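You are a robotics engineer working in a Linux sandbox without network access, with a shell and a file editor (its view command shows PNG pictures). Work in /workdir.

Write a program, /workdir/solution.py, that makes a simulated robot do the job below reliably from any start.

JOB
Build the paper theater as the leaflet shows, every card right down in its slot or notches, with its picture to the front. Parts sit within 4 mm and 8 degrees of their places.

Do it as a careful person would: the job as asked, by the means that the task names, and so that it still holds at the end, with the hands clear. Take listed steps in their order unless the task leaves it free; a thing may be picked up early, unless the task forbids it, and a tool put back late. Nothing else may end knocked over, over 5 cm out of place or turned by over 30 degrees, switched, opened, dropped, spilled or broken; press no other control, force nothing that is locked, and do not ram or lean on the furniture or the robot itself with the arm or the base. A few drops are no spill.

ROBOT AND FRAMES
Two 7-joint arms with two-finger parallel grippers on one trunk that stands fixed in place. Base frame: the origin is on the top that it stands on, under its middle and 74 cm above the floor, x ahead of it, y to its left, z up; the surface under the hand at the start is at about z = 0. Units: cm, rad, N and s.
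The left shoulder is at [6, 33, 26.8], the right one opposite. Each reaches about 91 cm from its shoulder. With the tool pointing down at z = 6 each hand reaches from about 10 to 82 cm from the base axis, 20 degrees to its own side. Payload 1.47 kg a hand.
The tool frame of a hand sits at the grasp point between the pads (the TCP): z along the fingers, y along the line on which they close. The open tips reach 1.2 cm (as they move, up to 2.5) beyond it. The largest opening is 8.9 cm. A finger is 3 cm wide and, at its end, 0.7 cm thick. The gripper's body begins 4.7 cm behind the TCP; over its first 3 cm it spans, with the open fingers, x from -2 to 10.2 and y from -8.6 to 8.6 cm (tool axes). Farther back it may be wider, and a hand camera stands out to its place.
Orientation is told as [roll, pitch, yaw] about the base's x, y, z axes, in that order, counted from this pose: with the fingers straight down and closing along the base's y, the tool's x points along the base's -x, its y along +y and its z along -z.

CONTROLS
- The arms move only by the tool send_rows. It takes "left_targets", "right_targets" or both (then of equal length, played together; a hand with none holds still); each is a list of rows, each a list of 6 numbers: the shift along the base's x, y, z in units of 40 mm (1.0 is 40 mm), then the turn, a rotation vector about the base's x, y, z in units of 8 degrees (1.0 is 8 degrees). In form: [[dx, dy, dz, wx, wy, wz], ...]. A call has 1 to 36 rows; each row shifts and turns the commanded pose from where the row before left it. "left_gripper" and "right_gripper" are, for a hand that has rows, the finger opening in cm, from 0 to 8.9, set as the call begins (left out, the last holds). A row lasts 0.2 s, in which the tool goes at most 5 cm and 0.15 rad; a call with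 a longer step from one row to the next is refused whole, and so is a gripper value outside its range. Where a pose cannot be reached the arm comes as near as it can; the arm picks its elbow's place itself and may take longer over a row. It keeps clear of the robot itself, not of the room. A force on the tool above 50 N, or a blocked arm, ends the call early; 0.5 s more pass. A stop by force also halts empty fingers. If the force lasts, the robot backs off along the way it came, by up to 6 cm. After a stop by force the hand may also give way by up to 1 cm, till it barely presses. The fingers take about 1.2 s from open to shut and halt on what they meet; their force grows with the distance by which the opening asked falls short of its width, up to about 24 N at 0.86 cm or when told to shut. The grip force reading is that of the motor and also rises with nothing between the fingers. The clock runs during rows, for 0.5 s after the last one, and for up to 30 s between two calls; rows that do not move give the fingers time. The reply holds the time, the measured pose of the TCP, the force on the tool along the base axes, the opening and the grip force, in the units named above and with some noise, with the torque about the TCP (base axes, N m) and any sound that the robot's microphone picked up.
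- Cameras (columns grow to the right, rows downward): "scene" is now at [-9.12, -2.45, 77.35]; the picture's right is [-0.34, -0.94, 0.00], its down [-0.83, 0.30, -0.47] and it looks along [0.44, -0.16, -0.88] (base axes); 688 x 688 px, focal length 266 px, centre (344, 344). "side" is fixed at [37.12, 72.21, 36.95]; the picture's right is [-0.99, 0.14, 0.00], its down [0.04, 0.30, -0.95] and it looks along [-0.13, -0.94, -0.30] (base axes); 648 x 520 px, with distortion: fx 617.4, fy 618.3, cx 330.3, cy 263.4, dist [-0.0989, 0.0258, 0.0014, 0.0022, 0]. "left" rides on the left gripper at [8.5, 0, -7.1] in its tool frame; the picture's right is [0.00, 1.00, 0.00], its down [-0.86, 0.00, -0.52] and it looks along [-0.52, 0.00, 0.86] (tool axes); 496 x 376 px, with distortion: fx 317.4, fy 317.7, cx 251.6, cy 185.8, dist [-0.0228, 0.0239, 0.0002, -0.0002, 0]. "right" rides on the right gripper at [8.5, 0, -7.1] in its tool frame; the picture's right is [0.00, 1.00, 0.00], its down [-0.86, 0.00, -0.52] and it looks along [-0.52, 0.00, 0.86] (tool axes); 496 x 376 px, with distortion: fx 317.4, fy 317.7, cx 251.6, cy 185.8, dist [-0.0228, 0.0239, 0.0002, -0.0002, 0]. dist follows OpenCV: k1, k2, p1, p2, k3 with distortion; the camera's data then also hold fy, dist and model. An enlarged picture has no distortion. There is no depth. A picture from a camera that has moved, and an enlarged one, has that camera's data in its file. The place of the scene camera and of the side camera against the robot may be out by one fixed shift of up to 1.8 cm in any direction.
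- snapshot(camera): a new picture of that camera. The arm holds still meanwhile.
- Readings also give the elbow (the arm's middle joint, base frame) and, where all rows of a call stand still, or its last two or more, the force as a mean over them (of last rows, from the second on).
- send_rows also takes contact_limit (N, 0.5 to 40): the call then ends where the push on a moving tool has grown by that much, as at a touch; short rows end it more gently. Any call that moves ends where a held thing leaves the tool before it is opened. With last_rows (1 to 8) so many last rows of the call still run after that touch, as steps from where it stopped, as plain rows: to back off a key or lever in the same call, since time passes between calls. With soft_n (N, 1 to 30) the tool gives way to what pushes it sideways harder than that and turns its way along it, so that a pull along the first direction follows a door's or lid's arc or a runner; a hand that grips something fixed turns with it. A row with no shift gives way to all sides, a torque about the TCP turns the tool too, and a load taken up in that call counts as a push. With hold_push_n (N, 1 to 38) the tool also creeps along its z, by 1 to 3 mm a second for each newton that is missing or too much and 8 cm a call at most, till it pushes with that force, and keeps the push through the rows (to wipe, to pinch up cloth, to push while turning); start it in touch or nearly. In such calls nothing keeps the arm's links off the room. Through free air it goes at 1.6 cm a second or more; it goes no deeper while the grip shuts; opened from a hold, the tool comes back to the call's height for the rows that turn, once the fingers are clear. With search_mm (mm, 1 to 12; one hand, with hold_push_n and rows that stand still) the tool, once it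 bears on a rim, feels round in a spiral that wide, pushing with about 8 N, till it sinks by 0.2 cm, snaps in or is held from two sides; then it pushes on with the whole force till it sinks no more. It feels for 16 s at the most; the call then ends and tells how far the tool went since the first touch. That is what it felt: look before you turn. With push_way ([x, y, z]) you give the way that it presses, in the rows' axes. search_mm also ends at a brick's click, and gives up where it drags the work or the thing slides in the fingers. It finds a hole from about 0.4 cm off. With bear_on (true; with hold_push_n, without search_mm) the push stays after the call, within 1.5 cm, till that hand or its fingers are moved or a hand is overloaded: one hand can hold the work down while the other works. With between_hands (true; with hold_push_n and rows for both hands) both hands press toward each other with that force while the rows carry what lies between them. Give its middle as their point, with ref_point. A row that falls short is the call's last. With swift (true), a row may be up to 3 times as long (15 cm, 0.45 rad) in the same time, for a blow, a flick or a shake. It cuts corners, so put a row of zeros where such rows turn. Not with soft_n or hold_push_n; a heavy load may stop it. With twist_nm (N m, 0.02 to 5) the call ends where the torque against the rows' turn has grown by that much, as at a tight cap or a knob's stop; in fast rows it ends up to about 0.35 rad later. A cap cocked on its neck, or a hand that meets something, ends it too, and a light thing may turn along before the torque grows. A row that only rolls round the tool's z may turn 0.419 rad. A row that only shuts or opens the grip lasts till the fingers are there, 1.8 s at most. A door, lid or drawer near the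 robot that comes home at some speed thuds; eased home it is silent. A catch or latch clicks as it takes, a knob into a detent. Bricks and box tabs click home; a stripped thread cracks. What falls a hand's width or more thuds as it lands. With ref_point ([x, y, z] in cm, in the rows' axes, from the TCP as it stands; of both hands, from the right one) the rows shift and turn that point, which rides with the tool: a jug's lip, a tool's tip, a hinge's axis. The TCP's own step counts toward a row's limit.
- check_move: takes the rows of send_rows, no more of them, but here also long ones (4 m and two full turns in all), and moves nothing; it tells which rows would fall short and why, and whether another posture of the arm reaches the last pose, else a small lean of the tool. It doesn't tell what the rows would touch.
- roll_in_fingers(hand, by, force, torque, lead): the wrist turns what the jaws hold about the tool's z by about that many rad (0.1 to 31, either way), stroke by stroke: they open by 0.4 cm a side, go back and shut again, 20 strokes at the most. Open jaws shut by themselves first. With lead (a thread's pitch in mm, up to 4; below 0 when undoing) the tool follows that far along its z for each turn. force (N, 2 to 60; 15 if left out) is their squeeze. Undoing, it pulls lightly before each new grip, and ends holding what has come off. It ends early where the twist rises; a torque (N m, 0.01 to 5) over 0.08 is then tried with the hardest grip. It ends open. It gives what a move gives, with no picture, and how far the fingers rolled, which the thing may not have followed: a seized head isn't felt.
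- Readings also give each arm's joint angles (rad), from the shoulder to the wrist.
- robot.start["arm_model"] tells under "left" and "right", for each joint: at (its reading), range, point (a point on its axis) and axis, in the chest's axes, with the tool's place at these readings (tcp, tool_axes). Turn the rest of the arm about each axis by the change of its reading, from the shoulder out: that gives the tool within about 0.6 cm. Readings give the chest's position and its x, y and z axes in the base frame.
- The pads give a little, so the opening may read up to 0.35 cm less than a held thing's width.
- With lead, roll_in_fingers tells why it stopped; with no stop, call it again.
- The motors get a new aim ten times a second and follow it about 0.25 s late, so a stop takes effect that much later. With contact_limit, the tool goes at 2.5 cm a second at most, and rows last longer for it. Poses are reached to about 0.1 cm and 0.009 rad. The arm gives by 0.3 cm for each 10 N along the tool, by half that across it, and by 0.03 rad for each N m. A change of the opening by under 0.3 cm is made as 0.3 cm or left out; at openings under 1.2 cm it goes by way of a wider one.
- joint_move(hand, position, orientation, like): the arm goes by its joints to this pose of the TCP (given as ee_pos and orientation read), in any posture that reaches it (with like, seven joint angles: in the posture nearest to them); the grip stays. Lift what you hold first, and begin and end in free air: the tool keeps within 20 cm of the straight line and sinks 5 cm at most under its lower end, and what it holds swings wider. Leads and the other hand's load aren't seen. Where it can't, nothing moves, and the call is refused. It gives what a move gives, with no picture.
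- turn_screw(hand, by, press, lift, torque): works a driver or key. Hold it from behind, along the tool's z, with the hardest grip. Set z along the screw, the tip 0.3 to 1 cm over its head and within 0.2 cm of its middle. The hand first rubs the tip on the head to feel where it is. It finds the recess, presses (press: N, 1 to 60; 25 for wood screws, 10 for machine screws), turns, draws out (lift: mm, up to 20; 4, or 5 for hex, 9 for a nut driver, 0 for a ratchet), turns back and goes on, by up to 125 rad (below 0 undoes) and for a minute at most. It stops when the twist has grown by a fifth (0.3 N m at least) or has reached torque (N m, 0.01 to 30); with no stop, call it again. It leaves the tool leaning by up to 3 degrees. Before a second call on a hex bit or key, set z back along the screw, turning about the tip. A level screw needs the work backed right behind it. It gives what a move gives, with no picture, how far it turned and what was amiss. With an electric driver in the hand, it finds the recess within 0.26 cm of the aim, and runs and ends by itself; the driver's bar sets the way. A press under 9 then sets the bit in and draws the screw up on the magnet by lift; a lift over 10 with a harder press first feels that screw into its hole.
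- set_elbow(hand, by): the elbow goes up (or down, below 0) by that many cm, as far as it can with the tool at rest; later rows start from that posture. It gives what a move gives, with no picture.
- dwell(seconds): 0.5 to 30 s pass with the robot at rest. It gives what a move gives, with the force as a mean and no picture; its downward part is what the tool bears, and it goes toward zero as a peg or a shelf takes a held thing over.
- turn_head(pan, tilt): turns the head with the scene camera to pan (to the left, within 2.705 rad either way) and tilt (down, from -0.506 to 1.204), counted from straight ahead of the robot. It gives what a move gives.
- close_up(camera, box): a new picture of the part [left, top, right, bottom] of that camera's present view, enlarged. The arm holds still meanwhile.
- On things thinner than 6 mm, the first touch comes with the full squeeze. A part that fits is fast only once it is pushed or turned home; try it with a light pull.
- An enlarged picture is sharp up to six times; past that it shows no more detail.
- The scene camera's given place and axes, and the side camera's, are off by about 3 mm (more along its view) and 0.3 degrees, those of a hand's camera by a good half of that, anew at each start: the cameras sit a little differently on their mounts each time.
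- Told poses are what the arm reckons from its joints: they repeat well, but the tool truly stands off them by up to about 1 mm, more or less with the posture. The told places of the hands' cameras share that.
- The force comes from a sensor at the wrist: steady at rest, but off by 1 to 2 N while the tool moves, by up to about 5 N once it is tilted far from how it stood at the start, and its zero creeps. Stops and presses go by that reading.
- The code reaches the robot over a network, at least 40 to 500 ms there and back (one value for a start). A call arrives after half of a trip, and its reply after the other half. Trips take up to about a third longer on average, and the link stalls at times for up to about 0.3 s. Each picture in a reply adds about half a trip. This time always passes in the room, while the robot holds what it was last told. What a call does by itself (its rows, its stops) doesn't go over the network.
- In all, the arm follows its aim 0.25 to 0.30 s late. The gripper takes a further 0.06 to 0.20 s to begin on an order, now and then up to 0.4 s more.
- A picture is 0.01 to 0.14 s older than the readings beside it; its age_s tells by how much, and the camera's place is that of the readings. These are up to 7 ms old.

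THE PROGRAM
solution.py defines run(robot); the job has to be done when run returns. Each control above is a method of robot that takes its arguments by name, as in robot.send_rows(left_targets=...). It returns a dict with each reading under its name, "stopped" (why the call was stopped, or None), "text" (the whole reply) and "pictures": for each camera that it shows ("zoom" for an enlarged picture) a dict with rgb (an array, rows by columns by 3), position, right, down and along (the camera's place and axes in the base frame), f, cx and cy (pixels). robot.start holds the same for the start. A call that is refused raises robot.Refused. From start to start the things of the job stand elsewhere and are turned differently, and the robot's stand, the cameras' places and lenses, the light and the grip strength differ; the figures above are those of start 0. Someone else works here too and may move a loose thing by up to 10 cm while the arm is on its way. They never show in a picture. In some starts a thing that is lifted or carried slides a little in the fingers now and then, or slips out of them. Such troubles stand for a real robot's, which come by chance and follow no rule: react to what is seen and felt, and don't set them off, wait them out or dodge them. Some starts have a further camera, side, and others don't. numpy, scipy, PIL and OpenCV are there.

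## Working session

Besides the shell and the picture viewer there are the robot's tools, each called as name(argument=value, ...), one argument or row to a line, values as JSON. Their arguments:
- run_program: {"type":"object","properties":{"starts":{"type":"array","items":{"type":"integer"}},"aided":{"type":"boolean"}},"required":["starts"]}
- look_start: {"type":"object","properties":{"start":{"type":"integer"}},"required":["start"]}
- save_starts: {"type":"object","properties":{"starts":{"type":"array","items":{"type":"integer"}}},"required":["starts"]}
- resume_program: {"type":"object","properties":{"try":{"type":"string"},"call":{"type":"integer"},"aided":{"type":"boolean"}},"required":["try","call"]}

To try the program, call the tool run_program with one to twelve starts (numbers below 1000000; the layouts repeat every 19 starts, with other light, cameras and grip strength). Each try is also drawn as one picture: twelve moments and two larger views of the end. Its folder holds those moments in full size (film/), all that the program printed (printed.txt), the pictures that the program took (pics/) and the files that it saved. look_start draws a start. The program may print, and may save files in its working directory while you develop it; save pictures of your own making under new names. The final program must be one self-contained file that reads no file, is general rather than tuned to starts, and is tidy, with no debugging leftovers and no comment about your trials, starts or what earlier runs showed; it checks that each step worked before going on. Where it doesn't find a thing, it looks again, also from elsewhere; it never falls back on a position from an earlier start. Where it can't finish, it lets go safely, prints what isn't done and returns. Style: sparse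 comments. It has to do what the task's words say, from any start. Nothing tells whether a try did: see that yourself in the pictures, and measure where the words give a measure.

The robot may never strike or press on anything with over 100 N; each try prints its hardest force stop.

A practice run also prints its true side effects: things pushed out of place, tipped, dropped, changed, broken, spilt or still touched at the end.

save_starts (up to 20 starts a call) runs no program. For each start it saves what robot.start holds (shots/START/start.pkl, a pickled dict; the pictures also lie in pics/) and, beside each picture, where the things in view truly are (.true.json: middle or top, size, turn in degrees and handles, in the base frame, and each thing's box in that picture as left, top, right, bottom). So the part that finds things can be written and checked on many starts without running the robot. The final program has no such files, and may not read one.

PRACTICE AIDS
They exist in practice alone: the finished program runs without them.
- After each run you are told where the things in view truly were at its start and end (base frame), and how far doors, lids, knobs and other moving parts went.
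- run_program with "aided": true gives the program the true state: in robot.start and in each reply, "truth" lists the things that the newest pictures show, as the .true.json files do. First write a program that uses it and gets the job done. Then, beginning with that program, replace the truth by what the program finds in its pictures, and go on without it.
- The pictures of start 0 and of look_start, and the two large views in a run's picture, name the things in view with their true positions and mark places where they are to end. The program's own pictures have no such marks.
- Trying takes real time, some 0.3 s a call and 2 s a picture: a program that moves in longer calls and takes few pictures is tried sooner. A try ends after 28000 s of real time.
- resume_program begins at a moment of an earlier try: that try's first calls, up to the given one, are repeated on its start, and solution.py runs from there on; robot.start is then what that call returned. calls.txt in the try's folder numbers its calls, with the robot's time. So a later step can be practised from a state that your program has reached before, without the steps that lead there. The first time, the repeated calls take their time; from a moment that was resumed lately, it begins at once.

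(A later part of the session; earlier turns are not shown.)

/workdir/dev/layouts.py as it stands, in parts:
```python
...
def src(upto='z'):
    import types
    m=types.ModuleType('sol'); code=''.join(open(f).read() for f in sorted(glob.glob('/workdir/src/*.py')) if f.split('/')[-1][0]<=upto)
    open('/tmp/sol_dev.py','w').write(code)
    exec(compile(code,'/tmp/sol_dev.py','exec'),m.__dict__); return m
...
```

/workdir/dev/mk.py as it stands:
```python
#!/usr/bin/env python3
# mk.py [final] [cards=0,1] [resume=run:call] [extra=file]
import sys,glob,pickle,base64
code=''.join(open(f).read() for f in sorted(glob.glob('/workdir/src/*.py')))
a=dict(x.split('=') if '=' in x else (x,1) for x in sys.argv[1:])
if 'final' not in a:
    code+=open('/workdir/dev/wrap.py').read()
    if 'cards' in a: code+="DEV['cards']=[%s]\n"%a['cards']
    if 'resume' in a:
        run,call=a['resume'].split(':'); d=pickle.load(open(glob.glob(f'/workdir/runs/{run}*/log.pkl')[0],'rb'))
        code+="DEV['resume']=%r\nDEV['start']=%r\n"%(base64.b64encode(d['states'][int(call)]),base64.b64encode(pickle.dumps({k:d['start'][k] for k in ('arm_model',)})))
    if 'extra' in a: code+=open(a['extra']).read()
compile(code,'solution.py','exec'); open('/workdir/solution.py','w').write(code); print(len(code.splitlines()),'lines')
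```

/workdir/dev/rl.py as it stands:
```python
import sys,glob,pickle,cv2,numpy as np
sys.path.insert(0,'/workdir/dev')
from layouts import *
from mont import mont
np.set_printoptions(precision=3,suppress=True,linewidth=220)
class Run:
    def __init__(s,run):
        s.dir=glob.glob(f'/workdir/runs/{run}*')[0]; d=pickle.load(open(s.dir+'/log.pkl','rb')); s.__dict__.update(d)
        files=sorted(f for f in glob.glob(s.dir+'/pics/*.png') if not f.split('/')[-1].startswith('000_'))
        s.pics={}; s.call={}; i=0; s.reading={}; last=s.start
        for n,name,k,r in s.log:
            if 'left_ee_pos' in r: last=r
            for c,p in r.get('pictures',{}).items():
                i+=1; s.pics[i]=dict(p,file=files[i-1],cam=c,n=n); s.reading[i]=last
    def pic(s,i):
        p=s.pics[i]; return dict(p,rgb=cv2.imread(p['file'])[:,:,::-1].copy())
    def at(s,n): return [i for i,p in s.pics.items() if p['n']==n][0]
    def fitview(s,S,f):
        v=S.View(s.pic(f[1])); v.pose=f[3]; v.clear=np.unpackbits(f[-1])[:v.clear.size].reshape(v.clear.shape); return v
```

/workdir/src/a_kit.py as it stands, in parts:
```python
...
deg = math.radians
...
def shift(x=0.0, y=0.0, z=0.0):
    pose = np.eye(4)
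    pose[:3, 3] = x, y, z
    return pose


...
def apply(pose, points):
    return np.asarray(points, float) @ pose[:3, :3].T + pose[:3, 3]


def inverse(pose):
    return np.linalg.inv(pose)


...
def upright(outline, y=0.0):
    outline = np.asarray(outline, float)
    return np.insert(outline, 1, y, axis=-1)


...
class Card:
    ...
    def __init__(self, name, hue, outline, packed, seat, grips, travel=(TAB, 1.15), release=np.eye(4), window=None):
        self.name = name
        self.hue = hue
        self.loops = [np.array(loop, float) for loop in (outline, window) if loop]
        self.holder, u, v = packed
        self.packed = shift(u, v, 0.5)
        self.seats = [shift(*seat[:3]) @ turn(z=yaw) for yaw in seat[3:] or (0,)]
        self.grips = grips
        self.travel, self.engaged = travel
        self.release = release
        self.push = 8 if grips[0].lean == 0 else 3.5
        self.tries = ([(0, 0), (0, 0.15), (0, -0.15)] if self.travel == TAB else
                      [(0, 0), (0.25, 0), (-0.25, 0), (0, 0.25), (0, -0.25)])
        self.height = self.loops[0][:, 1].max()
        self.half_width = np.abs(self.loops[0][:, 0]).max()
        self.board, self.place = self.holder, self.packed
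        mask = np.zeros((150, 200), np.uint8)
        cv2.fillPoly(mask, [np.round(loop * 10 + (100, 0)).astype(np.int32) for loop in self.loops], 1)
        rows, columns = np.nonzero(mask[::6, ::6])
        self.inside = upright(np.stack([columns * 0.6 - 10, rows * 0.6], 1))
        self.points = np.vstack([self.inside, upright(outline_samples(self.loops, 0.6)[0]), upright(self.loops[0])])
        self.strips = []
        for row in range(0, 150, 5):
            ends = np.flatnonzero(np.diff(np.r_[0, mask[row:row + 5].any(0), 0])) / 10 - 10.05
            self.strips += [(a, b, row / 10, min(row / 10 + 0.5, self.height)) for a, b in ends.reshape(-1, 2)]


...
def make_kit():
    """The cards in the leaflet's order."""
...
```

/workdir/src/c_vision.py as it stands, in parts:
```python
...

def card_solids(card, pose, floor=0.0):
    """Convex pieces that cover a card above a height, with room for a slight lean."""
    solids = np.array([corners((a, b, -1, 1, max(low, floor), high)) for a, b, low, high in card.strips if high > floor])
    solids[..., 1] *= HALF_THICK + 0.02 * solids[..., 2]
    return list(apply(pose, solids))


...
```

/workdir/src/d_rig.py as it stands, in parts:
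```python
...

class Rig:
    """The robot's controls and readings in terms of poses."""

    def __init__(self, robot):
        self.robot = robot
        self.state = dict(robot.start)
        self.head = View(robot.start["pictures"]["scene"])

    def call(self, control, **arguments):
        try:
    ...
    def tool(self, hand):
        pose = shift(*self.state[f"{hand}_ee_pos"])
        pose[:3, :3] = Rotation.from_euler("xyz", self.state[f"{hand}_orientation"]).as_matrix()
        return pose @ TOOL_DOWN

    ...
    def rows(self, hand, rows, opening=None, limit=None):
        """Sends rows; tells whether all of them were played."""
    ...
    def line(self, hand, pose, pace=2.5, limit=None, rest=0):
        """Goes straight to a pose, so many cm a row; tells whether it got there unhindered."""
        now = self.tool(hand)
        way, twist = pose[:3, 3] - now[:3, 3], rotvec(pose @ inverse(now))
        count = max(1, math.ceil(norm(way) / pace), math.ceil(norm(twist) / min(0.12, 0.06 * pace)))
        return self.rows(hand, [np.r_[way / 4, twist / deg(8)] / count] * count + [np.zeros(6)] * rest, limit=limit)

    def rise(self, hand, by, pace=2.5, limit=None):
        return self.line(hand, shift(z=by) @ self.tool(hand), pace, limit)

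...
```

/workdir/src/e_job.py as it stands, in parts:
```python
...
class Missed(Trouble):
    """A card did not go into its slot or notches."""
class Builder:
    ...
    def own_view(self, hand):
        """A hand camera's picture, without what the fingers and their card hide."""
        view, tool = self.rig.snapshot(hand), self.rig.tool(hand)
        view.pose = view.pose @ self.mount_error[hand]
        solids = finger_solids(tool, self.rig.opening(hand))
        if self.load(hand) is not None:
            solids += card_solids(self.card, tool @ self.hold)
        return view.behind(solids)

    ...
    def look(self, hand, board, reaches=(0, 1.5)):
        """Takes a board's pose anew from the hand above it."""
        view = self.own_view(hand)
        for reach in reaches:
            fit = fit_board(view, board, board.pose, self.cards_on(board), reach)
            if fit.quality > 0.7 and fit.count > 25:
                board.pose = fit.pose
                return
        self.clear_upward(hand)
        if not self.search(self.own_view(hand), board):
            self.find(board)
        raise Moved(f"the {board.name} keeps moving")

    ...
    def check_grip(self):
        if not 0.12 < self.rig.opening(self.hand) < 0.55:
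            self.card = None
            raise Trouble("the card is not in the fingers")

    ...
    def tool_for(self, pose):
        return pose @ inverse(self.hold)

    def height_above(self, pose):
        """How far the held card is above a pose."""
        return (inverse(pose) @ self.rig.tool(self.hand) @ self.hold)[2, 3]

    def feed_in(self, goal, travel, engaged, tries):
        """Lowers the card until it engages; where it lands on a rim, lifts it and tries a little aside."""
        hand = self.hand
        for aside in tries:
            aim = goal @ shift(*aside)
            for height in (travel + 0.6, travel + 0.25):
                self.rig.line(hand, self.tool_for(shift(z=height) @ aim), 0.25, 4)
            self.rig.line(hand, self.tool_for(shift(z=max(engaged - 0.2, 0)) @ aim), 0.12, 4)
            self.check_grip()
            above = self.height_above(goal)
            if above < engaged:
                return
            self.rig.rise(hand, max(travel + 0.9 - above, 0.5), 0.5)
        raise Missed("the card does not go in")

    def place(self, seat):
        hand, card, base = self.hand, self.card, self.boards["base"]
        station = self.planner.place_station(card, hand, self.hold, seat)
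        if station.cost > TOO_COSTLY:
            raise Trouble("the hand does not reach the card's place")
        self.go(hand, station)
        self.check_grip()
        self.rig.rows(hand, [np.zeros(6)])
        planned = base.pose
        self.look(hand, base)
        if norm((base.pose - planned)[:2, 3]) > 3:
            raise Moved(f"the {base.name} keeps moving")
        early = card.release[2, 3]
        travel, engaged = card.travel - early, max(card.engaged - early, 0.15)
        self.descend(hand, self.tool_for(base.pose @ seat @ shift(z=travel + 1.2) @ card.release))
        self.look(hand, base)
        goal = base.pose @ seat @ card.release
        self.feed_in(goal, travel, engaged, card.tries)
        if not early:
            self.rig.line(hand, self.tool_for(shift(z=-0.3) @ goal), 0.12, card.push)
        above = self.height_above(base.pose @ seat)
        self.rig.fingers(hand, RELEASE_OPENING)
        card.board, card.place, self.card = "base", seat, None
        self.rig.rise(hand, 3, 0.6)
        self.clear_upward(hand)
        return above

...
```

View /workdir/start0/pics/000_scene.png

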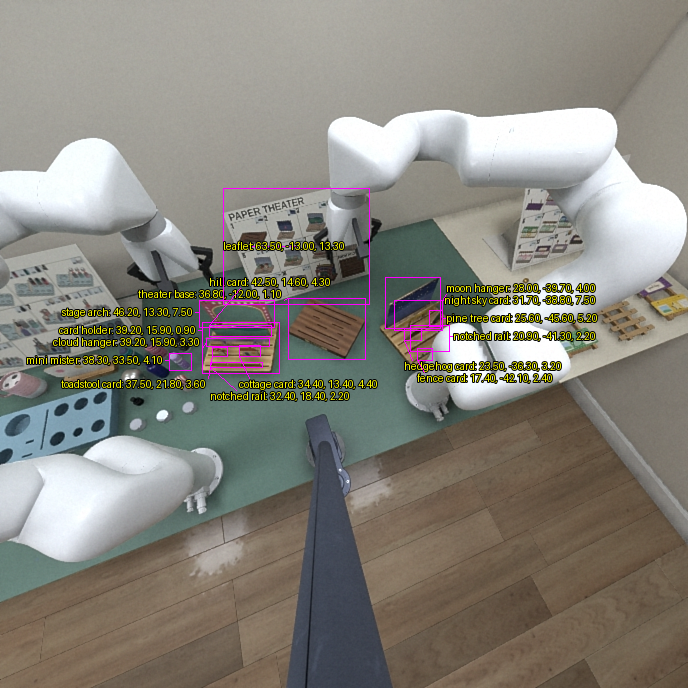

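View /workdir/runs/006_start11/film.png

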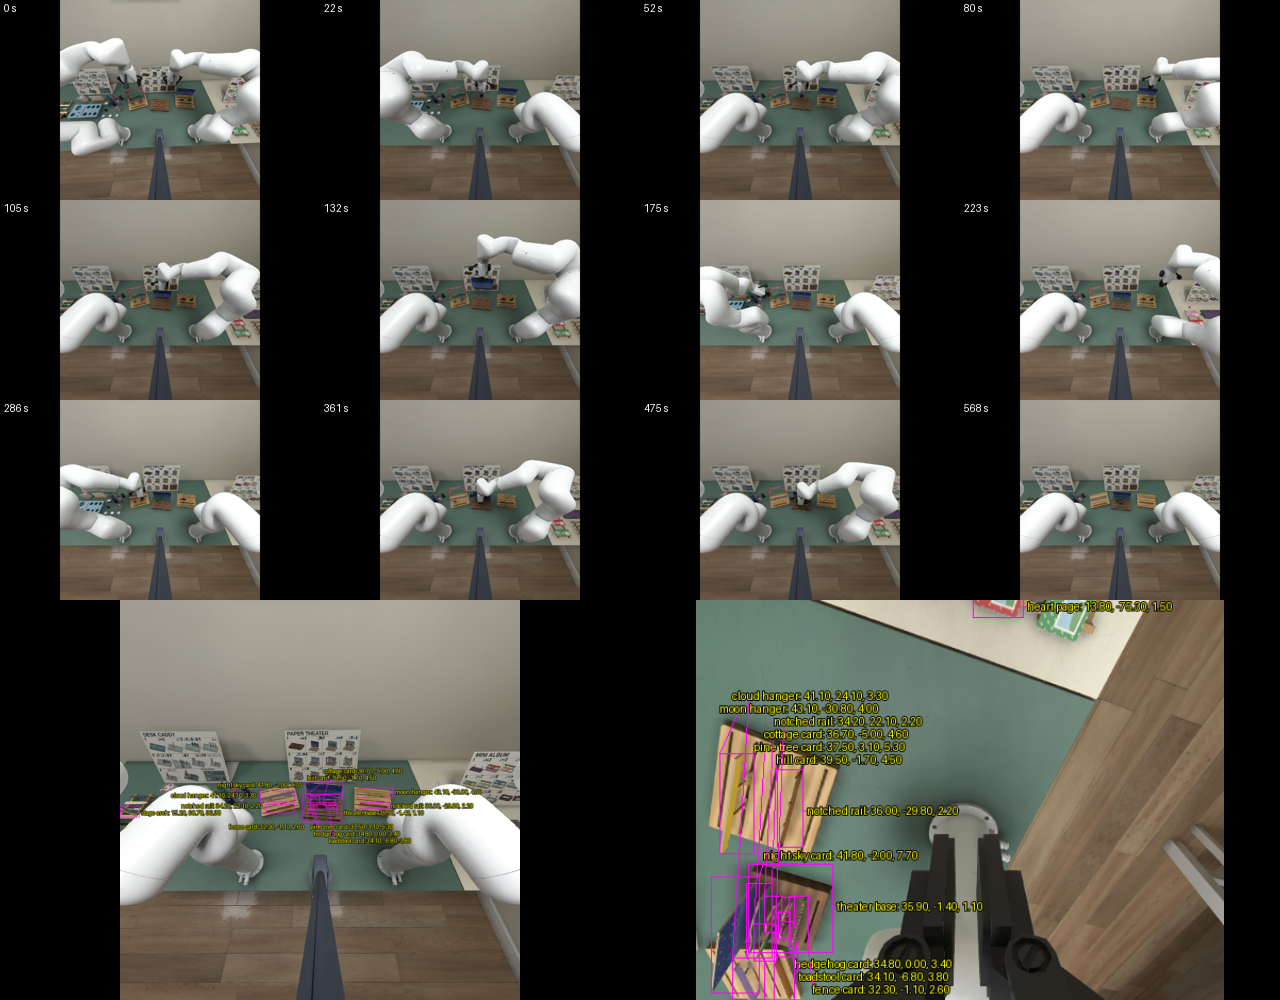

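```bash
cd /workdir; cat runs/007*/printed.txt | head -80; cat dev/x_probe.py; cat dev/t_cmd.py; ls pics
```

```text
[0. 0. 0.] [0. 0. 0.] 1 | pos [36.04 -3.   24.98] [-0.002, -0.002, -1.7] err [ 0.04  0.   -0.02] [-2.  2. -0.]
[0.025 0.    0.   ] [0. 0. 0.] 1 | pos [36.04 -3.   24.98] [-0.002, -0.002, -1.7] err [ 0.02  0.   -0.02] [-2.  2. -0.]
[0.025 0.    0.   ] [0. 0. 0.] 1 | pos [36.04 -3.   24.98] [-0.002, -0.002, -1.7] err [-0.01  0.   -0.02] [-2.  2. -0.]
[0.025 0.    0.   ] [0. 0. 0.] 1 | pos [36.04 -3.   24.98] [-0.002, -0.002, -1.7] err [-0.03  0.   -0.02] [-2.  2. -0.]
[0.025 0.    0.   ] [0. 0. 0.] 1 | pos [36.04 -3.   24.98] [-0.002, -0.002, -1.7] err [-0.06  0.   -0.02] [-2.  2. -0.]
[0.025 0.    0.   ] [0. 0. 0.] 1 | pos [36.04 -3.   24.98] [-0.002, -0.002, -1.7] err [-0.08  0.   -0.02] [-2.  2. -0.]
[0.025 0.    0.   ] [0. 0. 0.] 1 | pos [36.15 -3.05 24.96] [-0.002, -0.002, -1.702] err [ 0.   -0.05 -0.04] [-2.  2. -2.]
[0.025 0.    0.   ] [0. 0. 0.] 1 | pos [36.14 -3.05 24.96] [-0.002, -0.002, -1.7] err [-0.03 -0.05 -0.04] [-2.  2. -0.]
[0.025 0.    0.   ] [0. 0. 0.] 1 | pos [36.14 -3.05 24.96] [-0.002, -0.002, -1.7] err [-0.06 -0.05 -0.04] [-2.  2. -0.]
[0.025 0.    0.   ] [0. 0. 0.] 1 | pos [36.14 -3.05 24.96] [-0.002, -0.002, -1.7] err [-0.08 -0.05 -0.04] [-2.  2. -0.]
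[0.025 0.    0.   ] [0. 0. 0.] 1 | pos [36.14 -3.05 24.96] [-0.002, -0.002, -1.7] err [-0.11 -0.05 -0.04] [-2.  2. -0.]
[0.025 0.    0.   ] [0. 0. 0.] 1 | pos [36.28 -3.05 24.98] [-0.002, -0.002, -1.702] err [ 0.01 -0.05 -0.02] [-2.  2. -2.]
[0.025 0.    0.   ] [0. 0. 0.] 1 | pos [36.26 -3.04 24.98] [-0.002, -0.002, -1.7] err [-0.04 -0.04 -0.02] [-2.  2. -0.]
[0.025 0.    0.   ] [0. 0. 0.] 1 | pos [36.26 -3.04 24.98] [-0.002, -0.002, -1.7] err [-0.06 -0.04 -0.02] [-2.  2. -0.]
[0.025 0.    0.   ] [0. 0. 0.] 1 | pos [36.26 -3.04 24.98] [-0.002, -0.002, -1.7] err [-0.09 -0.04 -0.02] [-2.  2. -0.]
[-0.025  0.     0.   ] [0. 0. 0.] 1 | pos [36.26 -3.04 24.98] [-0.002, -0.002, -1.7] err [-0.06 -0.04 -0.02] [-2.  2. -0.]
[-0.025  0.     0.   ] [0. 0. 0.] 1 | pos [36.26 -3.04 24.98] [-0.002, -0.002, -1.7] err [-0.04 -0.04 -0.02] [-2.  2. -0.]
[-0.025  0.     0.   ] [0. 0. 0.] 1 | pos [36.26 -3.04 24.98] [-0.002, -0.002, -1.7] err [-0.01 -0.04 -0.02] [-2.  2. -0.]
[-0.025  0.     0.   ] [0. 0. 0.] 1 | pos [36.26 -3.04 24.98] [-0.002, -0.002, -1.7] err [ 0.01 -0.04 -0.02] [-2.  2. -0.]
[-0.025  0.     0.   ] [0. 0. 0.] 1 | pos [36.26 -3.04 24.98] [-0.002, -0.002, -1.7] err [ 0.04 -0.04 -0.02] [-2.  2. -0.]
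[-0.025  0.     0.   ] [0. 0. 0.] 1 | pos [36.13 -3.04 24.96] [-0.002, -0.002, -1.7] err [-0.07 -0.04 -0.04] [-2.  2. -0.]
[-0.025  0.     0.   ] [0. 0. 0.] 1 | pos [36.14 -3.04 24.96] [-0.002, -0.002, -1.7] err [-0.03 -0.04 -0.04] [-2.  2. -0.]
[-0.025  0.     0.   ] [0. 0. 0.] 1 | pos [36.14 -3.04 24.96] [-0.002, -0.002, -1.7] err [-0.01 -0.04 -0.04] [-2.  2. -0.]
[0. 0. 0.] [0. 0. 2.] 1 | pos [36.14 -3.04 24.96] [-0.002, -0.002, -1.7] err [-0.01 -0.04 -0.04] [-2.  2. -2.]
[0. 0. 0.] [0. 0. 2.] 1 | pos [36.14 -3.04 24.96] [-0.002, -0.002, -1.7] err [-0.01 -0.04 -0.04] [-2.  2. -4.]
[0. 0. 0.] [0. 0. 2.] 1 | pos [36.14 -3.04 24.96] [-0.001, -0.002, -1.691] err [-0.01 -0.04 -0.04] [-2.  1.  3.]
[0. 0. 0.] [0. 0. 2.] 1 | pos [36.14 -3.04 24.96] [-0.001, -0.002, -1.691] err [-0.01 -0.04 -0.04] [-2.  1.  1.]
[0. 0. 0.] [0. 0. 2.] 1 | pos [36.14 -3.04 24.96] [-0.001, -0.002, -1.691] err [-0.01 -0.04 -0.04] [-2.  1. -1.]
[0. 0. 0.] [0. 0. 2.] 1 | pos [36.14 -3.04 24.96] [-0.001, -0.002, -1.691] err [-0.01 -0.04 -0.04] [-2.  1. -3.]
[0. 0. 0.] [0. 0. 2.] 1 | pos [36.14 -3.04 24.96] [-0.001, -0.002, -1.691] err [-0.01 -0.04 -0.04] [-2.  1. -5.]
[0. 0. 0.] [0. 0. 2.] 1 | pos [36.14 -3.04 24.95] [-0.002, -0.002, -1.682] err [-0.01 -0.04 -0.05] [-2.  2.  2.]
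[0. 0. 0.] [0. 0. 2.] 1 | pos [36.14 -3.04 24.95] [-0.002, -0.002, -1.682] err [-0.01 -0.04 -0.05] [-2.  2. -0.]
[0. 0. 0.] [0. 0. 2.] 1 | pos [36.15 -3.04 24.95] [-0.002, -0.002, -1.682] err [ 0.   -0.04 -0.05] [-2.  2. -2.]
[0. 0. 0.] [0. 2. 0.] 1 | pos [36.15 -3.04 24.95] [-0.002, -0.002, -1.682] err [ 0.   -0.04 -0.05] [-2.  0. -2.]
[0. 0. 0.] [0. 2. 0.] 1 | pos [36.15 -3.04 24.95] [-0.002, -0.002, -1.682] err [ 0.   -0.04 -0.05] [-2. -2. -2.]
[0. 0. 0.] [0. 2. 0.] 1 | pos [36.15 -3.04 24.95] [-0.002, -0.002, -1.682] err [ 0.   -0.04 -0.05] [-2. -4. -2.]
[0. 0. 0.] [0. 2. 0.] 1 | pos [36.15 -3.03 24.96] [-0.011, -0.002, -1.684] err [ 0.   -0.03 -0.04] [-1.  3. -4.]
[0. 0. 0.] [0. 2. 0.] 1 | pos [36.13 -3.02 24.96] [-0.011, -0.002, -1.683] err [-0.02 -0.02 -0.04] [-1.  1. -3.]
[0. 0. 0.] [0. 2. 0.] 1 | pos [36.13 -3.02 24.96] [-0.011, -0.002, -1.683] err [-0.02 -0.02 -0.04] [-1. -1. -3.]
[0. 0. 0.] [0. 2. 0.] 1 | pos [36.13 -3.02 24.96] [-0.011, -0.002, -1.683] err [-0.02 -0.02 -0.04] [-1. -3. -3.]
[0. 0. 0.] [0. 2. 0.] 1 | pos [36.13 -3.02 24.96] [-0.011, -0.002, -1.683] err [-0.02 -0.02 -0.04] [-1. -5. -3.]
[0. 0. 0.] [0. 2. 0.] 1 | pos [36.14 -3.03 24.96] [-0.019, -0.004, -1.684] err [-0.01 -0.03 -0.04] [-2.  1. -4.]
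[0. 0. 0.] [0. 2. 0.] 1 | pos [36.14 -3.02 24.95] [-0.019, -0.004, -1.682] err [-0.01 -0.02 -0.05] [-2. -1. -2.]
[0. 0. 0.] [  0. -20. -20.] 1 | pos [36.12 -3.03 24.93] [-0.002, -0.002, -1.702] err [-0.03 -0.03 -0.07] [-2.  2. -2.]
[ 0.21 -0.13 -6.  ] [0. 0. 0.] 30 | pos [36.4  -3.02 19.  ] [-0.002, -0.002, -1.702] err [0.04 0.11 0.  ] [-2.  2. -2.]
[-0.21  0.13  6.  ] [0. 0. 0.] 3 | pos [36.2  -2.83 25.  ] [0.0, 0.0, -1.7] err [0.05 0.17 0.  ] [-0.  0. -0.]
[ 0.21 -0.13 -6.  ] [0. 0. 0.] 30 | pos [36.5  -2.89 18.97] [-0.002, -0.002, -1.702] err [ 0.14  0.24 -0.03] [-2.  2. -2.]
[-0.21  0.13  6.  ] [0. 0. 0.] 3 | pos [36.35 -2.81 25.04] [0.0, 0.0, -1.702] err [0.2  0.19 0.04] [-0.  0. -2.]
[ 0.21 -0.13 -6.  ] [0. 0. 0.] 30 | pos [36.61 -2.76 18.97] [-0.002, -0.002, -1.702] err [ 0.25  0.37 -0.03] [-2.  2. -2.]
[-0.21  0.13  6.  ] [0. 0. 0.] 3 | pos [36.39 -2.68 25.02] [0.0, 0.0, -1.7] err [0.24 0.32 0.02] [-0.  0. -0.]
[ 0.   0.  -0.3] [0. 0. 0.] 2 | pos [36.39 -2.67 24.63] [-0.002, -0.002, -1.702] err [ 0.24  0.33 -0.07] [-2.  2. -2.]
[ 0.   0.  -0.3] [0. 0. 0.] 2 | pos [36.39 -2.63 24.43] [-0.002, -0.002, -1.7] err [0.24 0.37 0.03] [-2.  2. -0.]
[ 0.   0.  -0.3] [0. 0. 0.] 2 | pos [36.39 -2.65 24.05] [-0.002, -0.002, -1.7] err [ 0.24  0.35 -0.05] [-2.  2. -0.]
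[ 0.   0.  -0.3] [0. 0. 0.] 2 | pos [36.4  -2.63 23.74] [-0.002, -0.002, -1.7] err [ 0.25  0.37 -0.06] [-2.  2. -0.]
[ 0.   0.  -0.3] [0. 0. 0.] 2 | pos [36.42 -2.65 23.54] [-0.002, -0.002, -1.7] err [0.27 0.35 0.04] [-2.  2. -0.]
[ 0.   0.  -0.3] [0. 0. 0.] 2 | pos [36.43 -2.63 23.16] [-0.002, -0.002, -1.7] err [ 0.28  0.37 -0.04] [-2.  2. -0.]
[ 0.   0.  -0.3] [0. 0. 0.] 2 | pos [36.44 -2.63 22.79] [-0.002, -0.002, -1.7] err [ 0.29  0.37 -0.11] [-2.  2. -0.]
[ 0.   0.  -0.3] [0. 0. 0.] 2 | pos [36.37 -2.61 22.57] [-0.002, -0.002, -1.7] err [ 0.22  0.39 -0.03] [-2.  2. -0.]
[ 0.   0.  -0.3] [0. 0. 0.] 2 | pos [36.41 -2.64 22.25] [-0.002, -0.002, -1.7] err [ 0.26  0.36 -0.05] [-2.  2. -0.]
[ 0.   0.  -0.3] [0. 0. 0.] 2 | pos [36.4  -2.62 21.98] [-0.002, -0.002, -1.7] err [ 0.25  0.38 -0.02] [-2.  2. -0.]
[ 0.   0.  -0.3] [0. 0. 0.] 2 | pos [36.41 -2.65 21.68] [-0.002, -0.002, -1.7] err [ 0.26  0.35 -0.02] [-2.  2. -0.]
[ 0.   0.  -0.3] [0. 0. 0.] 2 | pos [36.41 -2.62 21.39] [-0.002, -0.002, -1.702] err [ 0.26  0.38 -0.01] [-2.  2. -2.]
END t89 calls 64 pics 0 cpu 0
def _build(b):
    r=b.rig; h='right'; b.park('left')
    st=b.planner.station(h, shift(36,-3,25)@turn(z=-1.7)@TOOL_DOWN); b.travel(h,st.posture)
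    aim=shift(36,-3,25)@turn(z=-1.7)@TOOL_DOWN
    def step(d,n=1,limit=None):
        nonlocal aim
        d=np.array(d,float); r.rows(h,[np.r_[d[:3]/4,d[3:]/deg(8)]/n]*n,limit=limit)
        a=turn(*d[3:])@aim; a[:3,3]=aim[:3,3]+d[:3]; aim=a; m=r.tool(h)
        print(d[:3],d[3:]*1000,n,'| pos',m[:3,3],r.state[h+'_orientation'],'err',np.round(m[:3,3]-aim[:3,3],2),np.round(1000*rotvec(m@inverse(aim))))
    step([0]*6)
    for i in range(14): step([.025,0,0,0,0,0])
    for i in range(8): step([-.025,0,0,0,0,0])
    for i in range(10): step([0,0,0,0,0,.002])
    for i in range(10): step([0,0,0,0,.002,0])
    step([0,0,0,0,-.02,-.02])
    for i in range(3):
        step([.21,-.13,-6,0,0,0],30,5); step([-.21,.13,6,0,0,0],3)
    for i in range(12): step([0,0,-.3,0,0,0],2,5)
Builder.build=_build
import sys; sys.path.insert(0,'/workdir/dev')
from rl import *
R=Run(sys.argv[1]); S=src('b'); Rot=S.Rotation
def T(r,h): 
    p=S.shift(*r[h+'_ee_pos']); p[:3,:3]=Rot.from_euler('xyz',r[h+'_orientation']).as_matrix(); return p
aim={}; rows=[]
for n,name,k,r in R.log:
    if name=='joint_move':
        h=k['hand']; a=S.shift(*k['position']); a[:3,:3]=Rot.from_euler('xyz',k['orientation']).as_matrix(); aim[h]=a
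    elif name=='send_rows':
        h='left' if 'left_targets' in k else 'right'
        if aim.get(h) is None: continue
        if r['stopped']: aim[h]=None; continue
        for row in np.array(k[h+'_targets']):
            a=aim[h].copy(); a[:3,3]+=row[:3]*4; a[:3,:3]=S.turn(*row[3:]*np.radians(8))[:3,:3]@a[:3,:3]; aim[h]=a
    else: continue
    m=T(r,h); e=np.r_[m[:3,3]-aim[h][:3,3],1000*S.rotvec(m@S.inverse(aim[h]))]
    rows.append((n,name,h,aim[h],m,e))
for n,name,h,a,m,e in rows[:int(sys.argv[2])]:
    print(n,name[:5],h[0],'aim',np.round(a[:3,3],2),np.round(Rot.from_matrix(a[:3,:3]).as_euler('xyz'),4),'err',np.round(e[:3],2),np.round(e[3:]),'ori',np.round(Rot.from_matrix(m[:3,:3]).as_euler('xyz'),3))
for nm in ('joint_move','send_rows'):
    E=np.array([r[5] for r in rows if r[1]==nm]); print(nm,len(E),'mean',E.mean(0),'sd',E.std(0))
all_scene.png
leaf.png
m.png
m2.png
```

```bash
cd /workdir; python3 - <<'EOF'
import re
def sub(path, old, new):
    s=open(path).read(); assert s.count(old)==1,(path,old,s.count(old)); open(path,'w').write(s.replace(old,new))
sub('src/d_rig.py','''class Rig:
''','''ROW_UNIT = np.repeat([4, deg(8)], 3)
ROW_GRAIN = np.repeat([0.01, 0.002], 3)


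class Rig:
''')
sub('src/d_rig.py','''        return self.rows(hand, [np.r_[way / 4, twist / deg(8)] / count] * count + [np.zeros(6)] * rest, limit=limit)
''','''        path = np.round(np.linspace(0, np.r_[way, twist], count + 1) / ROW_GRAIN) * ROW_GRAIN
        return self.rows(hand, [*np.diff(path, axis=0) / ROW_UNIT] + [np.zeros(6)] * rest, limit=limit)
''')
sub('src/c_vision.py','''def card_solids(card, pose, floor=0.0):
    """Convex pieces that cover a card above a height, with room for a slight lean."""''','''def card_solids(card, pose, floor=0.0, lean=0.02):
    """Convex pieces that cover a card above a height, with room for a slight lean."""''')
sub('src/c_vision.py','HALF_THICK + 0.02 * solids','HALF_THICK + lean * solids')
sub('src/e_job.py','card_solids(self.card, tool @ self.hold)','card_solids(self.card, tool @ self.hold, lean=0)')
sub('src/e_job.py','fit.count > 25:','fit.count > 10:')
s=open('src/e_job.py').read()
a=s.index('    def feed_in('); b=s.index('    def place(')
s=s[:a]+'''    def line_up(self, pose):
        """Brings the held card to a pose, again and again until its foot is in the right plane."""
        foot = self.card.foot
        for _ in range(4):
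            self.rig.line(self.hand, self.tool_for(pose), 0.25, 4)
            if np.abs(apply(inverse(pose) @ self.rig.tool(self.hand) @ self.hold, foot)[:, 1]).max() < 0.06:
                return

    def feed_in(self, goal, travel, engaged, depth):
        """Lowers the card until it engages; where it lands on a rim, lifts it and tries a little aside."""
        hand, card = self.hand, self.card
        for aside in card.tries:
            self.line_up(shift(z=travel + 0.4) @ goal @ shift(*aside))
            self.rig.rise(hand, -self.height_above(goal) - depth, 0.12, card.push)
            self.check_grip()
            above = self.height_above(goal)
            if above < engaged:
                return
            self.rig.rise(hand, max(travel + 0.6 - above, 0.5), 0.5)
        raise Missed("the card does not go in")

'''+s[b:]
s=s.replace('''        self.feed_in(goal, travel, engaged, card.tries)
        if not early:
            self.rig.line(hand, self.tool_for(shift(z=-0.3) @ goal), 0.12, card.push)
''','''        self.feed_in(goal, travel, engaged, 0 if early else 0.3)
''')
s=s.replace("max(card.engaged - early, 0.15)","0.25")
open('src/e_job.py','w').write(s)
sub('src/a_kit.py','''        self.board, self.place = self.holder, self.packed
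''','''        self.foot = upright(self.loops[0][self.loops[0][:, 1] == 0])
        self.board, self.place = self.holder, self.packed
''')
EOF
python3 - <<'EOF'
import sys; sys.path.insert(0,'/workdir/dev')
from layouts import *
S=src('a')
for c in S.make_kit(): print(c.name, c.foot.tolist())
EOF
cat dev/layouts.py dev/x_pics.py dev/mont.py dev/t_res.py
python3 dev/mk.py resume=006:250 extra=dev/x_pics.py
```

```text
night sky [[7.8, 0.0, 0.0], [-7.8, 0.0, 0.0]]
hill [[6.8, 0.0, 0.0], [-6.8, 0.0, 0.0]]
pine tree [[1.0, 0.0, 0.0], [-1.0, 0.0, 0.0]]
cottage [[1.8, 0.0, 0.0], [-1.8, 0.0, 0.0]]
hedgehog [[1.5, 0.0, 0.0], [-1.5, 0.0, 0.0]]
toadstool [[0.7, 0.0, 0.0], [-0.7, 0.0, 0.0]]
fence [[5.8, 0.0, 0.0], [-5.8, 0.0, 0.0]]
stage arch [[7.3, 0.0, 0.0], [-7.3, 0.0, 0.0]]
left rail [[5.42, 0.0, 0.0], [6.58, 0.0, 0.0], [7.5, 0.0, 0.0], [-7.5, 0.0, 0.0], [-6.58, 0.0, 0.0], [-5.42, 0.0, 0.0]]
right rail [[5.42, 0.0, 0.0], [6.58, 0.0, 0.0], [7.5, 0.0, 0.0], [-7.5, 0.0, 0.0], [-6.58, 0.0, 0.0], [-5.42, 0.0, 0.0]]
moon hanger [[-3.3, 0.0, 0.0], [-1.9000000000000001, 0.0, 0.0]]
cloud hanger [[-5.9, 0.0, 0.0], [-3.5999999999999996, 0.0, 0.0], [3.6999999999999993, 0.0, 0.0], [6.0, 0.0, 0.0]]
import sys,json,glob,pickle,numpy as np
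def things(s):
    th={}
    for f in glob.glob(f'/workdir/shots/{s}/pics/*.true.json'):
        for t in json.load(open(f))['things']: th[(t['name'],tuple(t['centre']))]=t
    return list(th.values())
def poses(T):
    g=lambda n:[t for t in T if t['name']==n][0]
    b=g('theater base'); out={'base':(b['centre'][0],b['centre'][1],np.radians(b['yaw']))}
    c=g('cloud hanger'); out['arch']=(c['centre'][0],c['centre'][1],np.radians(c['yaw']))
    c=g('moon hanger'); a=np.radians(c['yaw']); out['sky']=(c['centre'][0]+3.6*np.sin(a),c['centre'][1]-3.6*np.cos(a),a)
    return out
def src(upto='z'):
    import types
    m=types.ModuleType('sol'); code=''.join(open(f).read() for f in sorted(glob.glob('/workdir/src/*.py')) if f.split('/')[-1][0]<=upto)
    open('/tmp/sol_dev.py','w').write(code)
    exec(compile(code,'/tmp/sol_dev.py','exec'),m.__dict__); return m
def start(s): return pickle.load(open(f'/workdir/shots/{s}/start.pkl','rb'))
def _extra(b, card):
    p = b.boards['base'].pose
    b.rig.close_up(apply(p, corners((-12, 12, -10, 10, 0, 17))))
DEV['extra'] = _extra
import sys,cv2,numpy as np,glob
# mont.py out cols scale files...
def mont(fs,cols,h=None):
    ims=[]
    for f in fs:
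        im=cv2.imread(f) if isinstance(f,str) else f
        if h: im=cv2.resize(im,(int(im.shape[1]*h/im.shape[0]),h),interpolation=cv2.INTER_AREA if h<im.shape[0] else cv2.INTER_CUBIC)
        if isinstance(f,str): cv2.putText(im,f.split('/')[-1][:-4],(4,16),0,.5,(0,255,255),1)
        ims.append(im)
    H=max(i.shape[0] for i in ims); W=max(i.shape[1] for i in ims)
    rows=(len(ims)+cols-1)//cols
    g=np.zeros((rows*H,cols*W,3),np.uint8)
    for k,im in enumerate(ims): g[k//cols*H:k//cols*H+im.shape[0],k%cols*W:k%cols*W+im.shape[1]]=im
    return g
if __name__=='__main__':
    cv2.imwrite(sys.argv[1],mont(sys.argv[4:],int(sys.argv[2]),int(sys.argv[3]) or None))
import sys; sys.path.insert(0,'/workdir/dev')
from rl import *
S=src('c'); R=Run(sys.argv[1]); B=S.make_boards(); C={c.name:c for c in S.make_kit()}
ims=[]
for n in map(int,sys.argv[2:]):
    f=[f for f in R.fits if f[0]=='board' and f[1]==R.at(n)][0]
    v=R.fitview(S,f); b=B[f[2]]; cards=[(C[a],l) for a,l in f[5]]
    fit=S.fit_board(v,b,f[4],cards,f[6]); pose=fit.pose
    vv=v.behind([s for c,l in cards for s in S.card_solids(c,pose@l,b.top-l[2,3])])
    seen,off,shows=S.nearest_edges(vv,pose,S.board_edges(b,v.eye(pose)),S.WOOD,0.2)
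    k=2; im=cv2.resize(np.ascontiguousarray(v.rgb[:,:,::-1].astype(np.uint8)),None,fx=k,fy=k,interpolation=cv2.INTER_CUBIC)
    m=cv2.resize(vv.clear,None,fx=k,fy=k,interpolation=cv2.INTER_NEAREST)==0; im[m]=(im[m]*0.6+np.array([60,0,0])).astype(np.uint8)
    for q,o,sh in zip(v.project(S.apply(pose,seen.points)),off,shows):
        cv2.circle(im,tuple(int(round(x*k+.5)) for x in q),2,(0,0,255) if not sh else (0,255,0) if abs(o)<.05 else (0,255,255) if abs(o)<.12 else (255,0,255),-1)
    cv2.putText(im,'#%d q%.2f n%d'%(n,fit.quality,fit.count),(5,25),0,.8,(255,255,255),2); ims.append(im)
cv2.imwrite('/tmp/m1.png',mont(ims,2))
1329 lines
```

```bash
cd /workdir; cat > dev/ed.py <<'EOF'
def sub(path, old, new, n=1):
    path='/workdir/src/'+path if not path.startswith('/') else path
    s=open(path).read(); assert s.count(old)==n,(path,old,s.count(old)); open(path,'w').write(s.replace(old,new))
def between(path, a, b, new):
    path='/workdir/src/'+path if not path.startswith('/') else path
    s=open(path).read(); i=s.index(a); j=s.index(b,i+1) if b else len(s); open(path,'w').write(s[:i]+new+s[j:])
EOF
python3 - <<'EOF'
import sys; sys.path.insert(0,'/workdir/dev')
from ed import *
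sub('a_kit.py','''        self.foot = upright(self.loops[0][self.loops[0][:, 1] == 0])
''','')
sub('e_job.py','foot = self.card.foot','foot = [(-0.8 * self.card.half_width, 0, 0), (0.8 * self.card.half_width, 0, 0)]')
EOF
python3 dev/mk.py resume=006:250 extra=dev/x_pics.py
```

```text
1328 lines
```

resume_program(
  try="006_start11",
  call=250,
  aided=true,
)

```text
start 11: the program ran to its end; ended at 754 s after 138 calls; force stops 0; side effects: none; picture: runs/008_start11/film.png
truly, at the start (base frame, cm): theater base middle [36.0, -1.4, 1.1], turned -96.0 degrees; night sky card middle [47.0, -31.3, 7.5], turned -98.0 degrees; hill card middle [44.5, 25.1, 4.3], turned -74.0 degrees; pine tree card middle [38.9, -35.4, 5.2], turned -98.0 degrees; cottage card middle [38.7, 19.3, 4.4], turned -74.0 degrees; hedgehog card middle [40.2, -26.0, 3.2], turned -98.0 degrees; toadstool card middle [36.2, 27.9, 3.6], turned -74.0 degrees; fence card middle [32.4, -29.3, 2.4], turned -98.0 degrees; stage arch middle [48.2, 26.2, 7.5], turned -74.0 degrees; notched rail middle [34.1, 22.1, 2.2], turned -74.0 degrees; notched rail middle [36.0, -29.8, 2.2], turned -98.0 degrees; moon hanger middle [43.1, -30.8, 4.0], turned -98.0 degrees; cloud hanger middle [41.1, 24.1, 3.3], turned -74.0 degrees; leaflet middle [64.6, -1.6, 13.3], turned -89.0 degrees; card holder middle [39.6, -30.3, 0.9], turned -98.0 degrees; card holder middle [41.1, 24.1, 0.9], turned -74.0 degrees
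truly, at the end (base frame, cm): theater base middle [35.9, -1.4, 1.1], turned -96.0 degrees; night sky card middle [41.9, -2.0, 7.7], turned -96.0 degrees; hill card middle [39.5, -1.8, 4.5], turned -96.0 degrees; pine tree card middle [37.5, 3.1, 5.3], turned -96.0 degrees; cottage card middle [36.7, -5.0, 4.6], turned -96.0 degrees; hedgehog card middle [34.8, 0.0, 3.4], turned -96.0 degrees; toadstool card middle [34.1, -6.8, 3.8], turned -95.0 degrees; fence card middle [32.3, -1.1, 2.6], turned -96.0 degrees; stage arch middle [29.9, -0.8, 7.7], turned -96.0 degrees; notched rail middle [36.7, 6.6, 14.2], turned 174.0 degrees; notched rail middle [35.1, -9.3, 14.2], turned -6.0 degrees; moon hanger middle [38.3, -1.6, 12.8], turned -96.0 degrees; cloud hanger middle [33.5, -1.2, 13.5], turned -96.0 degrees; heart page middle [13.8, -75.3, 1.5], turned -88.0 degrees
w q0.99 d [-0.085  0.094] 0.02° head [ 0.166  0.013 -0.726]
  #53 look (35.92 -1.44 -95.54°) q1.00 n70 reach 0 d(0.02 0.01 0.01°)
  #55 look (35.89 -1.44 -95.57°) q1.00 n86 reach 0 d(0.01 -0.04 -0.03°)
    #56 line ok   z15.07 err [-0.04  0.1  -0.03] [-0. -2. -0.] F [-0.4, 0.1, 0.3] 0.28
    #57 line ok   z15.18 err [-0.01 -0.01  0.08] [-2.  7. -0.] F [-0.4, -0.1, 0.2] 0.28
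    #58 line ok   z12.55 err [ 0.01 -0.04  0.35] [ 2. -9. -0.] F [-0.5, 1.7, 7.4] 0.32
  -> 0.05384379923112359 t605
== right rail #62 t605 right cost 0.0 lean 0 u -0.0
  #66 look (39.53 -30.25 -97.84°) q1.00 n270 reach 0 d(-0.13 -0.05 -0.15°)
  #68 look (39.53 -30.36 -97.83°) q1.00 n136 reach 0 d(0.11 0.02 0.01°)
  #76 show q0.98 d [-0.078  0.088] -0.17° head [ 0.186 -0.008 -0.719]
  #79 look (35.90 -1.35 -95.59°) q1.00 n64 reach 0 d(-0.09 0.00 -0.01°)
  #81 look (35.93 -1.39 -95.60°) q1.00 n59 reach 0 d(0.03 0.04 -0.01°)
    #82 line ok   z15.14 err [-0.01  0.01  0.04] [ 0.  4. -1.] F [-0.7, 0.2, 0.3] 0.28
    #83 line STOP z12.58 err [0.04 0.02 0.38] [ 0. -7. -1.] F [-0.4, 0.4, 1.0] 0.28
  -> 0.07809801870693178 t655
== moon hanger #87 t655 right cost 0.0 lean 0 u -0.0
  #90 look (39.46 -30.26 -98.05°) q1.00 n291 reach 0 d(-0.09 -0.09 -0.23°)
  #92 look (39.47 -30.32 -98.06°) q0.94 n249 reach 0 d(0.06 0.01 -0.00°)
  #100 show q1.00 d [-0.066  0.064] 0.06° head [ 0.173 -0.008 -0.709]
  #103 look (35.87 -1.40 -95.76°) q1.00 n40 reach 0 d(0.02 -0.06 -0.16°)
  #105 look (35.86 -1.45 -95.70°) q1.00 n35 reach 0 d(0.06 -0.01 0.06°)
    #106 line ok   z11.12 err [-0.01  0.04  0.02] [ 4.  5. -6.] F [-0.9, 0.5, 0.3] 0.28
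    #107 line ok   z11.09 err [ 0.08 -0.02 -0.01] [-5. -6.  4.] F [-0.7, 0.6, 0.3] 0.28
    #108 line ok   z9.34 err [-0.17  0.02  0.35] [ 3.  2. -1.] F [-1.0, -0.5, 5.9] 0.28
  -> 0.04391272845458438 t701
== cloud hanger #112 t701 left cost 0.0 lean 0 u -0.0
  #116 look (41.03 24.18 -73.90°) q1.00 n287 reach 0 d(-0.16 -0.02 -0.03°)
  #118 look (41.08 24.09 -73.87°) q0.90 n245 reach 0 d(0.10 0.03 0.03°)
  #126 show q1.00 d [0.012 0.055] -0.03° head [ 0.184  0.013 -0.741]
  #129 look (35.86 -1.40 -95.68°) q1.00 n11 reach 0 d(-0.05 -0.00 0.02°)
  #131 look (35.89 -1.41 -95.57°) q1.00 n21 reach 0 d(0.00 0.03 0.11°)
    #132 line ok   z12.34 err [ 0.06  0.03 -0.06] [-2.  5. -3.] F [-0.6, -0.1, 0.0] 0.28
    #133 line STOP z10.80 err [0.03 0.02 0.5 ] [ 4. -5.  1.] F [-0.7, 0.3, 0.4] 0.28
  -> 0.20475441384647208 t750
END t754 calls 138 pics 30 cpu 2
```

View /workdir/runs/008_start11/film.png

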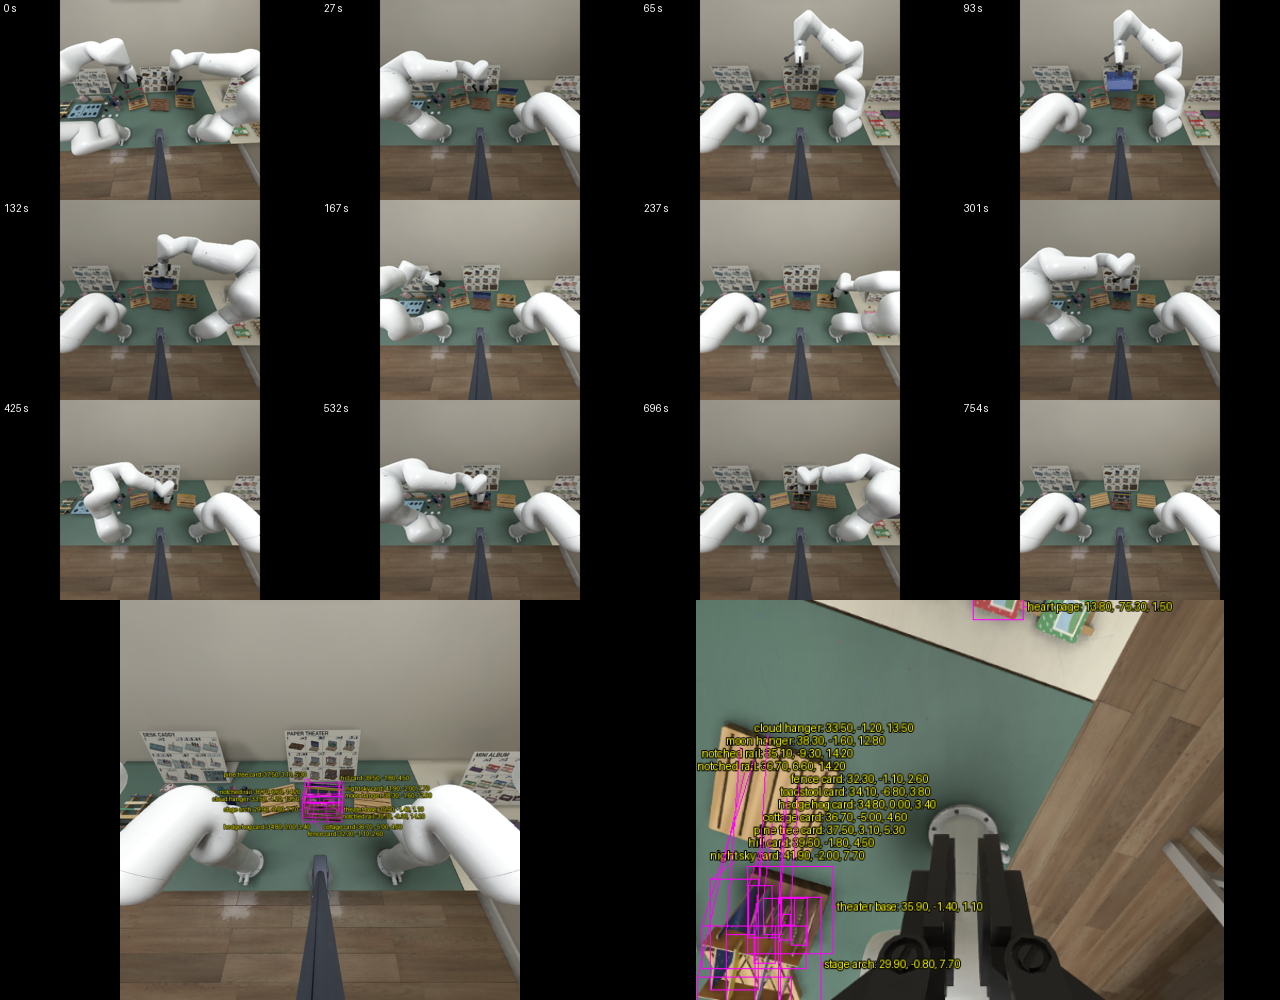

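```bash
cd /workdir; head -30 runs/008*/printed.txt; ls runs/008*/pics | grep png | tr '\n' ' '
```

```text
== stage arch #0 t0 left cost 0.0 lean 0 u -0.0
  #4 look (41.02 24.20 -73.90°) q1.00 n164 reach 0 d(-0.12 -0.02 -0.04°)
  #6 look (41.07 24.14 -73.86°) q0.82 n142 reach 0 d(0.08 0.03 0.04°)
  #14 show q0.99 d [0.062 0.043] -0.18° head [ 0.108  0.013 -0.682]
  #17 look (35.94 -1.35 -95.57°) q1.00 n44 reach 0 d(-0.12 0.09 -0.02°)
  #19 look (35.92 -1.42 -95.56°) q1.00 n34 reach 0 d(0.07 -0.01 0.01°)
    #20 line ok   z2.61 err [0.11 0.06 0.01] [ 3. -3. -4.] F [-0.1, -0.1, 0.0] 0.28
    #21 line ok   z2.59 err [ 0.    0.05 -0.01] [ 3. -3. -4.] F [-0.2, -0.1, -0.1] 0.28
    #22 line ok   z2.60 err [-0.07 -0.13  0.  ] [-5.  6.  5.] F [-0.3, -0.1, 0.0] 0.28
    #23 line ok   z2.55 err [-0.04  0.07 -0.05] [ 3. -1. -4.] F [-0.1, -0.1, -0.2] 0.28
    #24 line STOP z2.23 err [0.1  0.08 1.83] [ 0. -2.  0.] F [-0.3, 0.3, 0.8] 0.28
    #26 line ok   z2.64 err [ 0.06 -0.03  0.04] [-5. -3.  6.] F [-0.2, 0.0, 0.0] 0.28
    #27 line ok   z2.49 err [-0.1   0.01 -0.11] [ 4.  7. -4.] F [-0.2, -0.1, -0.4] 0.28
    #28 line STOP z2.29 err [0.07 0.07 1.89] [-1. -3.  0.] F [-0.1, 0.0, 0.6] 0.28
    #30 line ok   z2.54 err [-0.07  0.11 -0.06] [ 4.  4. -4.] F [-0.3, -0.1, -0.2] 0.28
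    #31 line ok   z2.62 err [ 0.13 -0.06  0.02] [-5. -6.  6.] F [-0.2, -0.1, -0.2] 0.28
    #32 line ok   z2.63 err [-0.12  0.03  0.03] [4. 4. 4.] F [-0.3, -0.1, -0.3] 0.28
    #33 line STOP z0.74 err [0.08 0.06 0.34] [ 0. -5. -3.] F [-0.3, 0.2, 1.1] 0.28
  -> 0.04307987682896908 t556
== left rail #37 t556 left cost 0.0 lean 0 u -0.0
  #40 look (41.07 24.20 -74.00°) q1.00 n238 reach 0 d(-0.06 0.01 -0.14°)
  #42 look (41.10 24.04 -73.87°) q0.92 n94 reach 0 d(0.17 -0.02 0.13°)
  #50 show q0.99 d [-0.085  0.094] 0.02° head [ 0.166  0.013 -0.726]
  #53 look (35.92 -1.44 -95.54°) q1.00 n70 reach 0 d(0.02 0.01 0.01°)
  #55 look (35.89 -1.44 -95.57°) q1.00 n86 reach 0 d(0.01 -0.04 -0.03°)
    #56 line ok   z15.07 err [-0.04  0.1  -0.03] [-0. -2. -0.] F [-0.4, 0.1, 0.3] 0.28
    #57 line ok   z15.18 err [-0.01 -0.01  0.08] [-2.  7. -0.] F [-0.4, -0.1, 0.2] 0.28
    #58 line ok   z12.55 err [ 0.01 -0.04  0.35] [ 2. -9. -0.] F [-0.5, 1.7, 7.4] 0.32
  -> 0.05384379923112359 t605
== right rail #62 t605 right cost 0.0 lean 0 u -0.0
293_zoom.png 297_left.png 300_left.png 308_zoom.png 311_left.png 313_left.png 332_zoom.png 336_left.png 338_left.png 346_zoom.png 349_left.png 352_left.png 359_zoom.png 363_right.png 365_right.png 374_zoom.png 377_right.png 379_right.png 385_zoom.png 389_right.png 391_right.png 399_zoom.png 402_right.png 404_right.png 412_zoom.png 416_left.png 418_left.png 426_zoom.png 430_left.png 432_left.png 438_zoom.png 
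```

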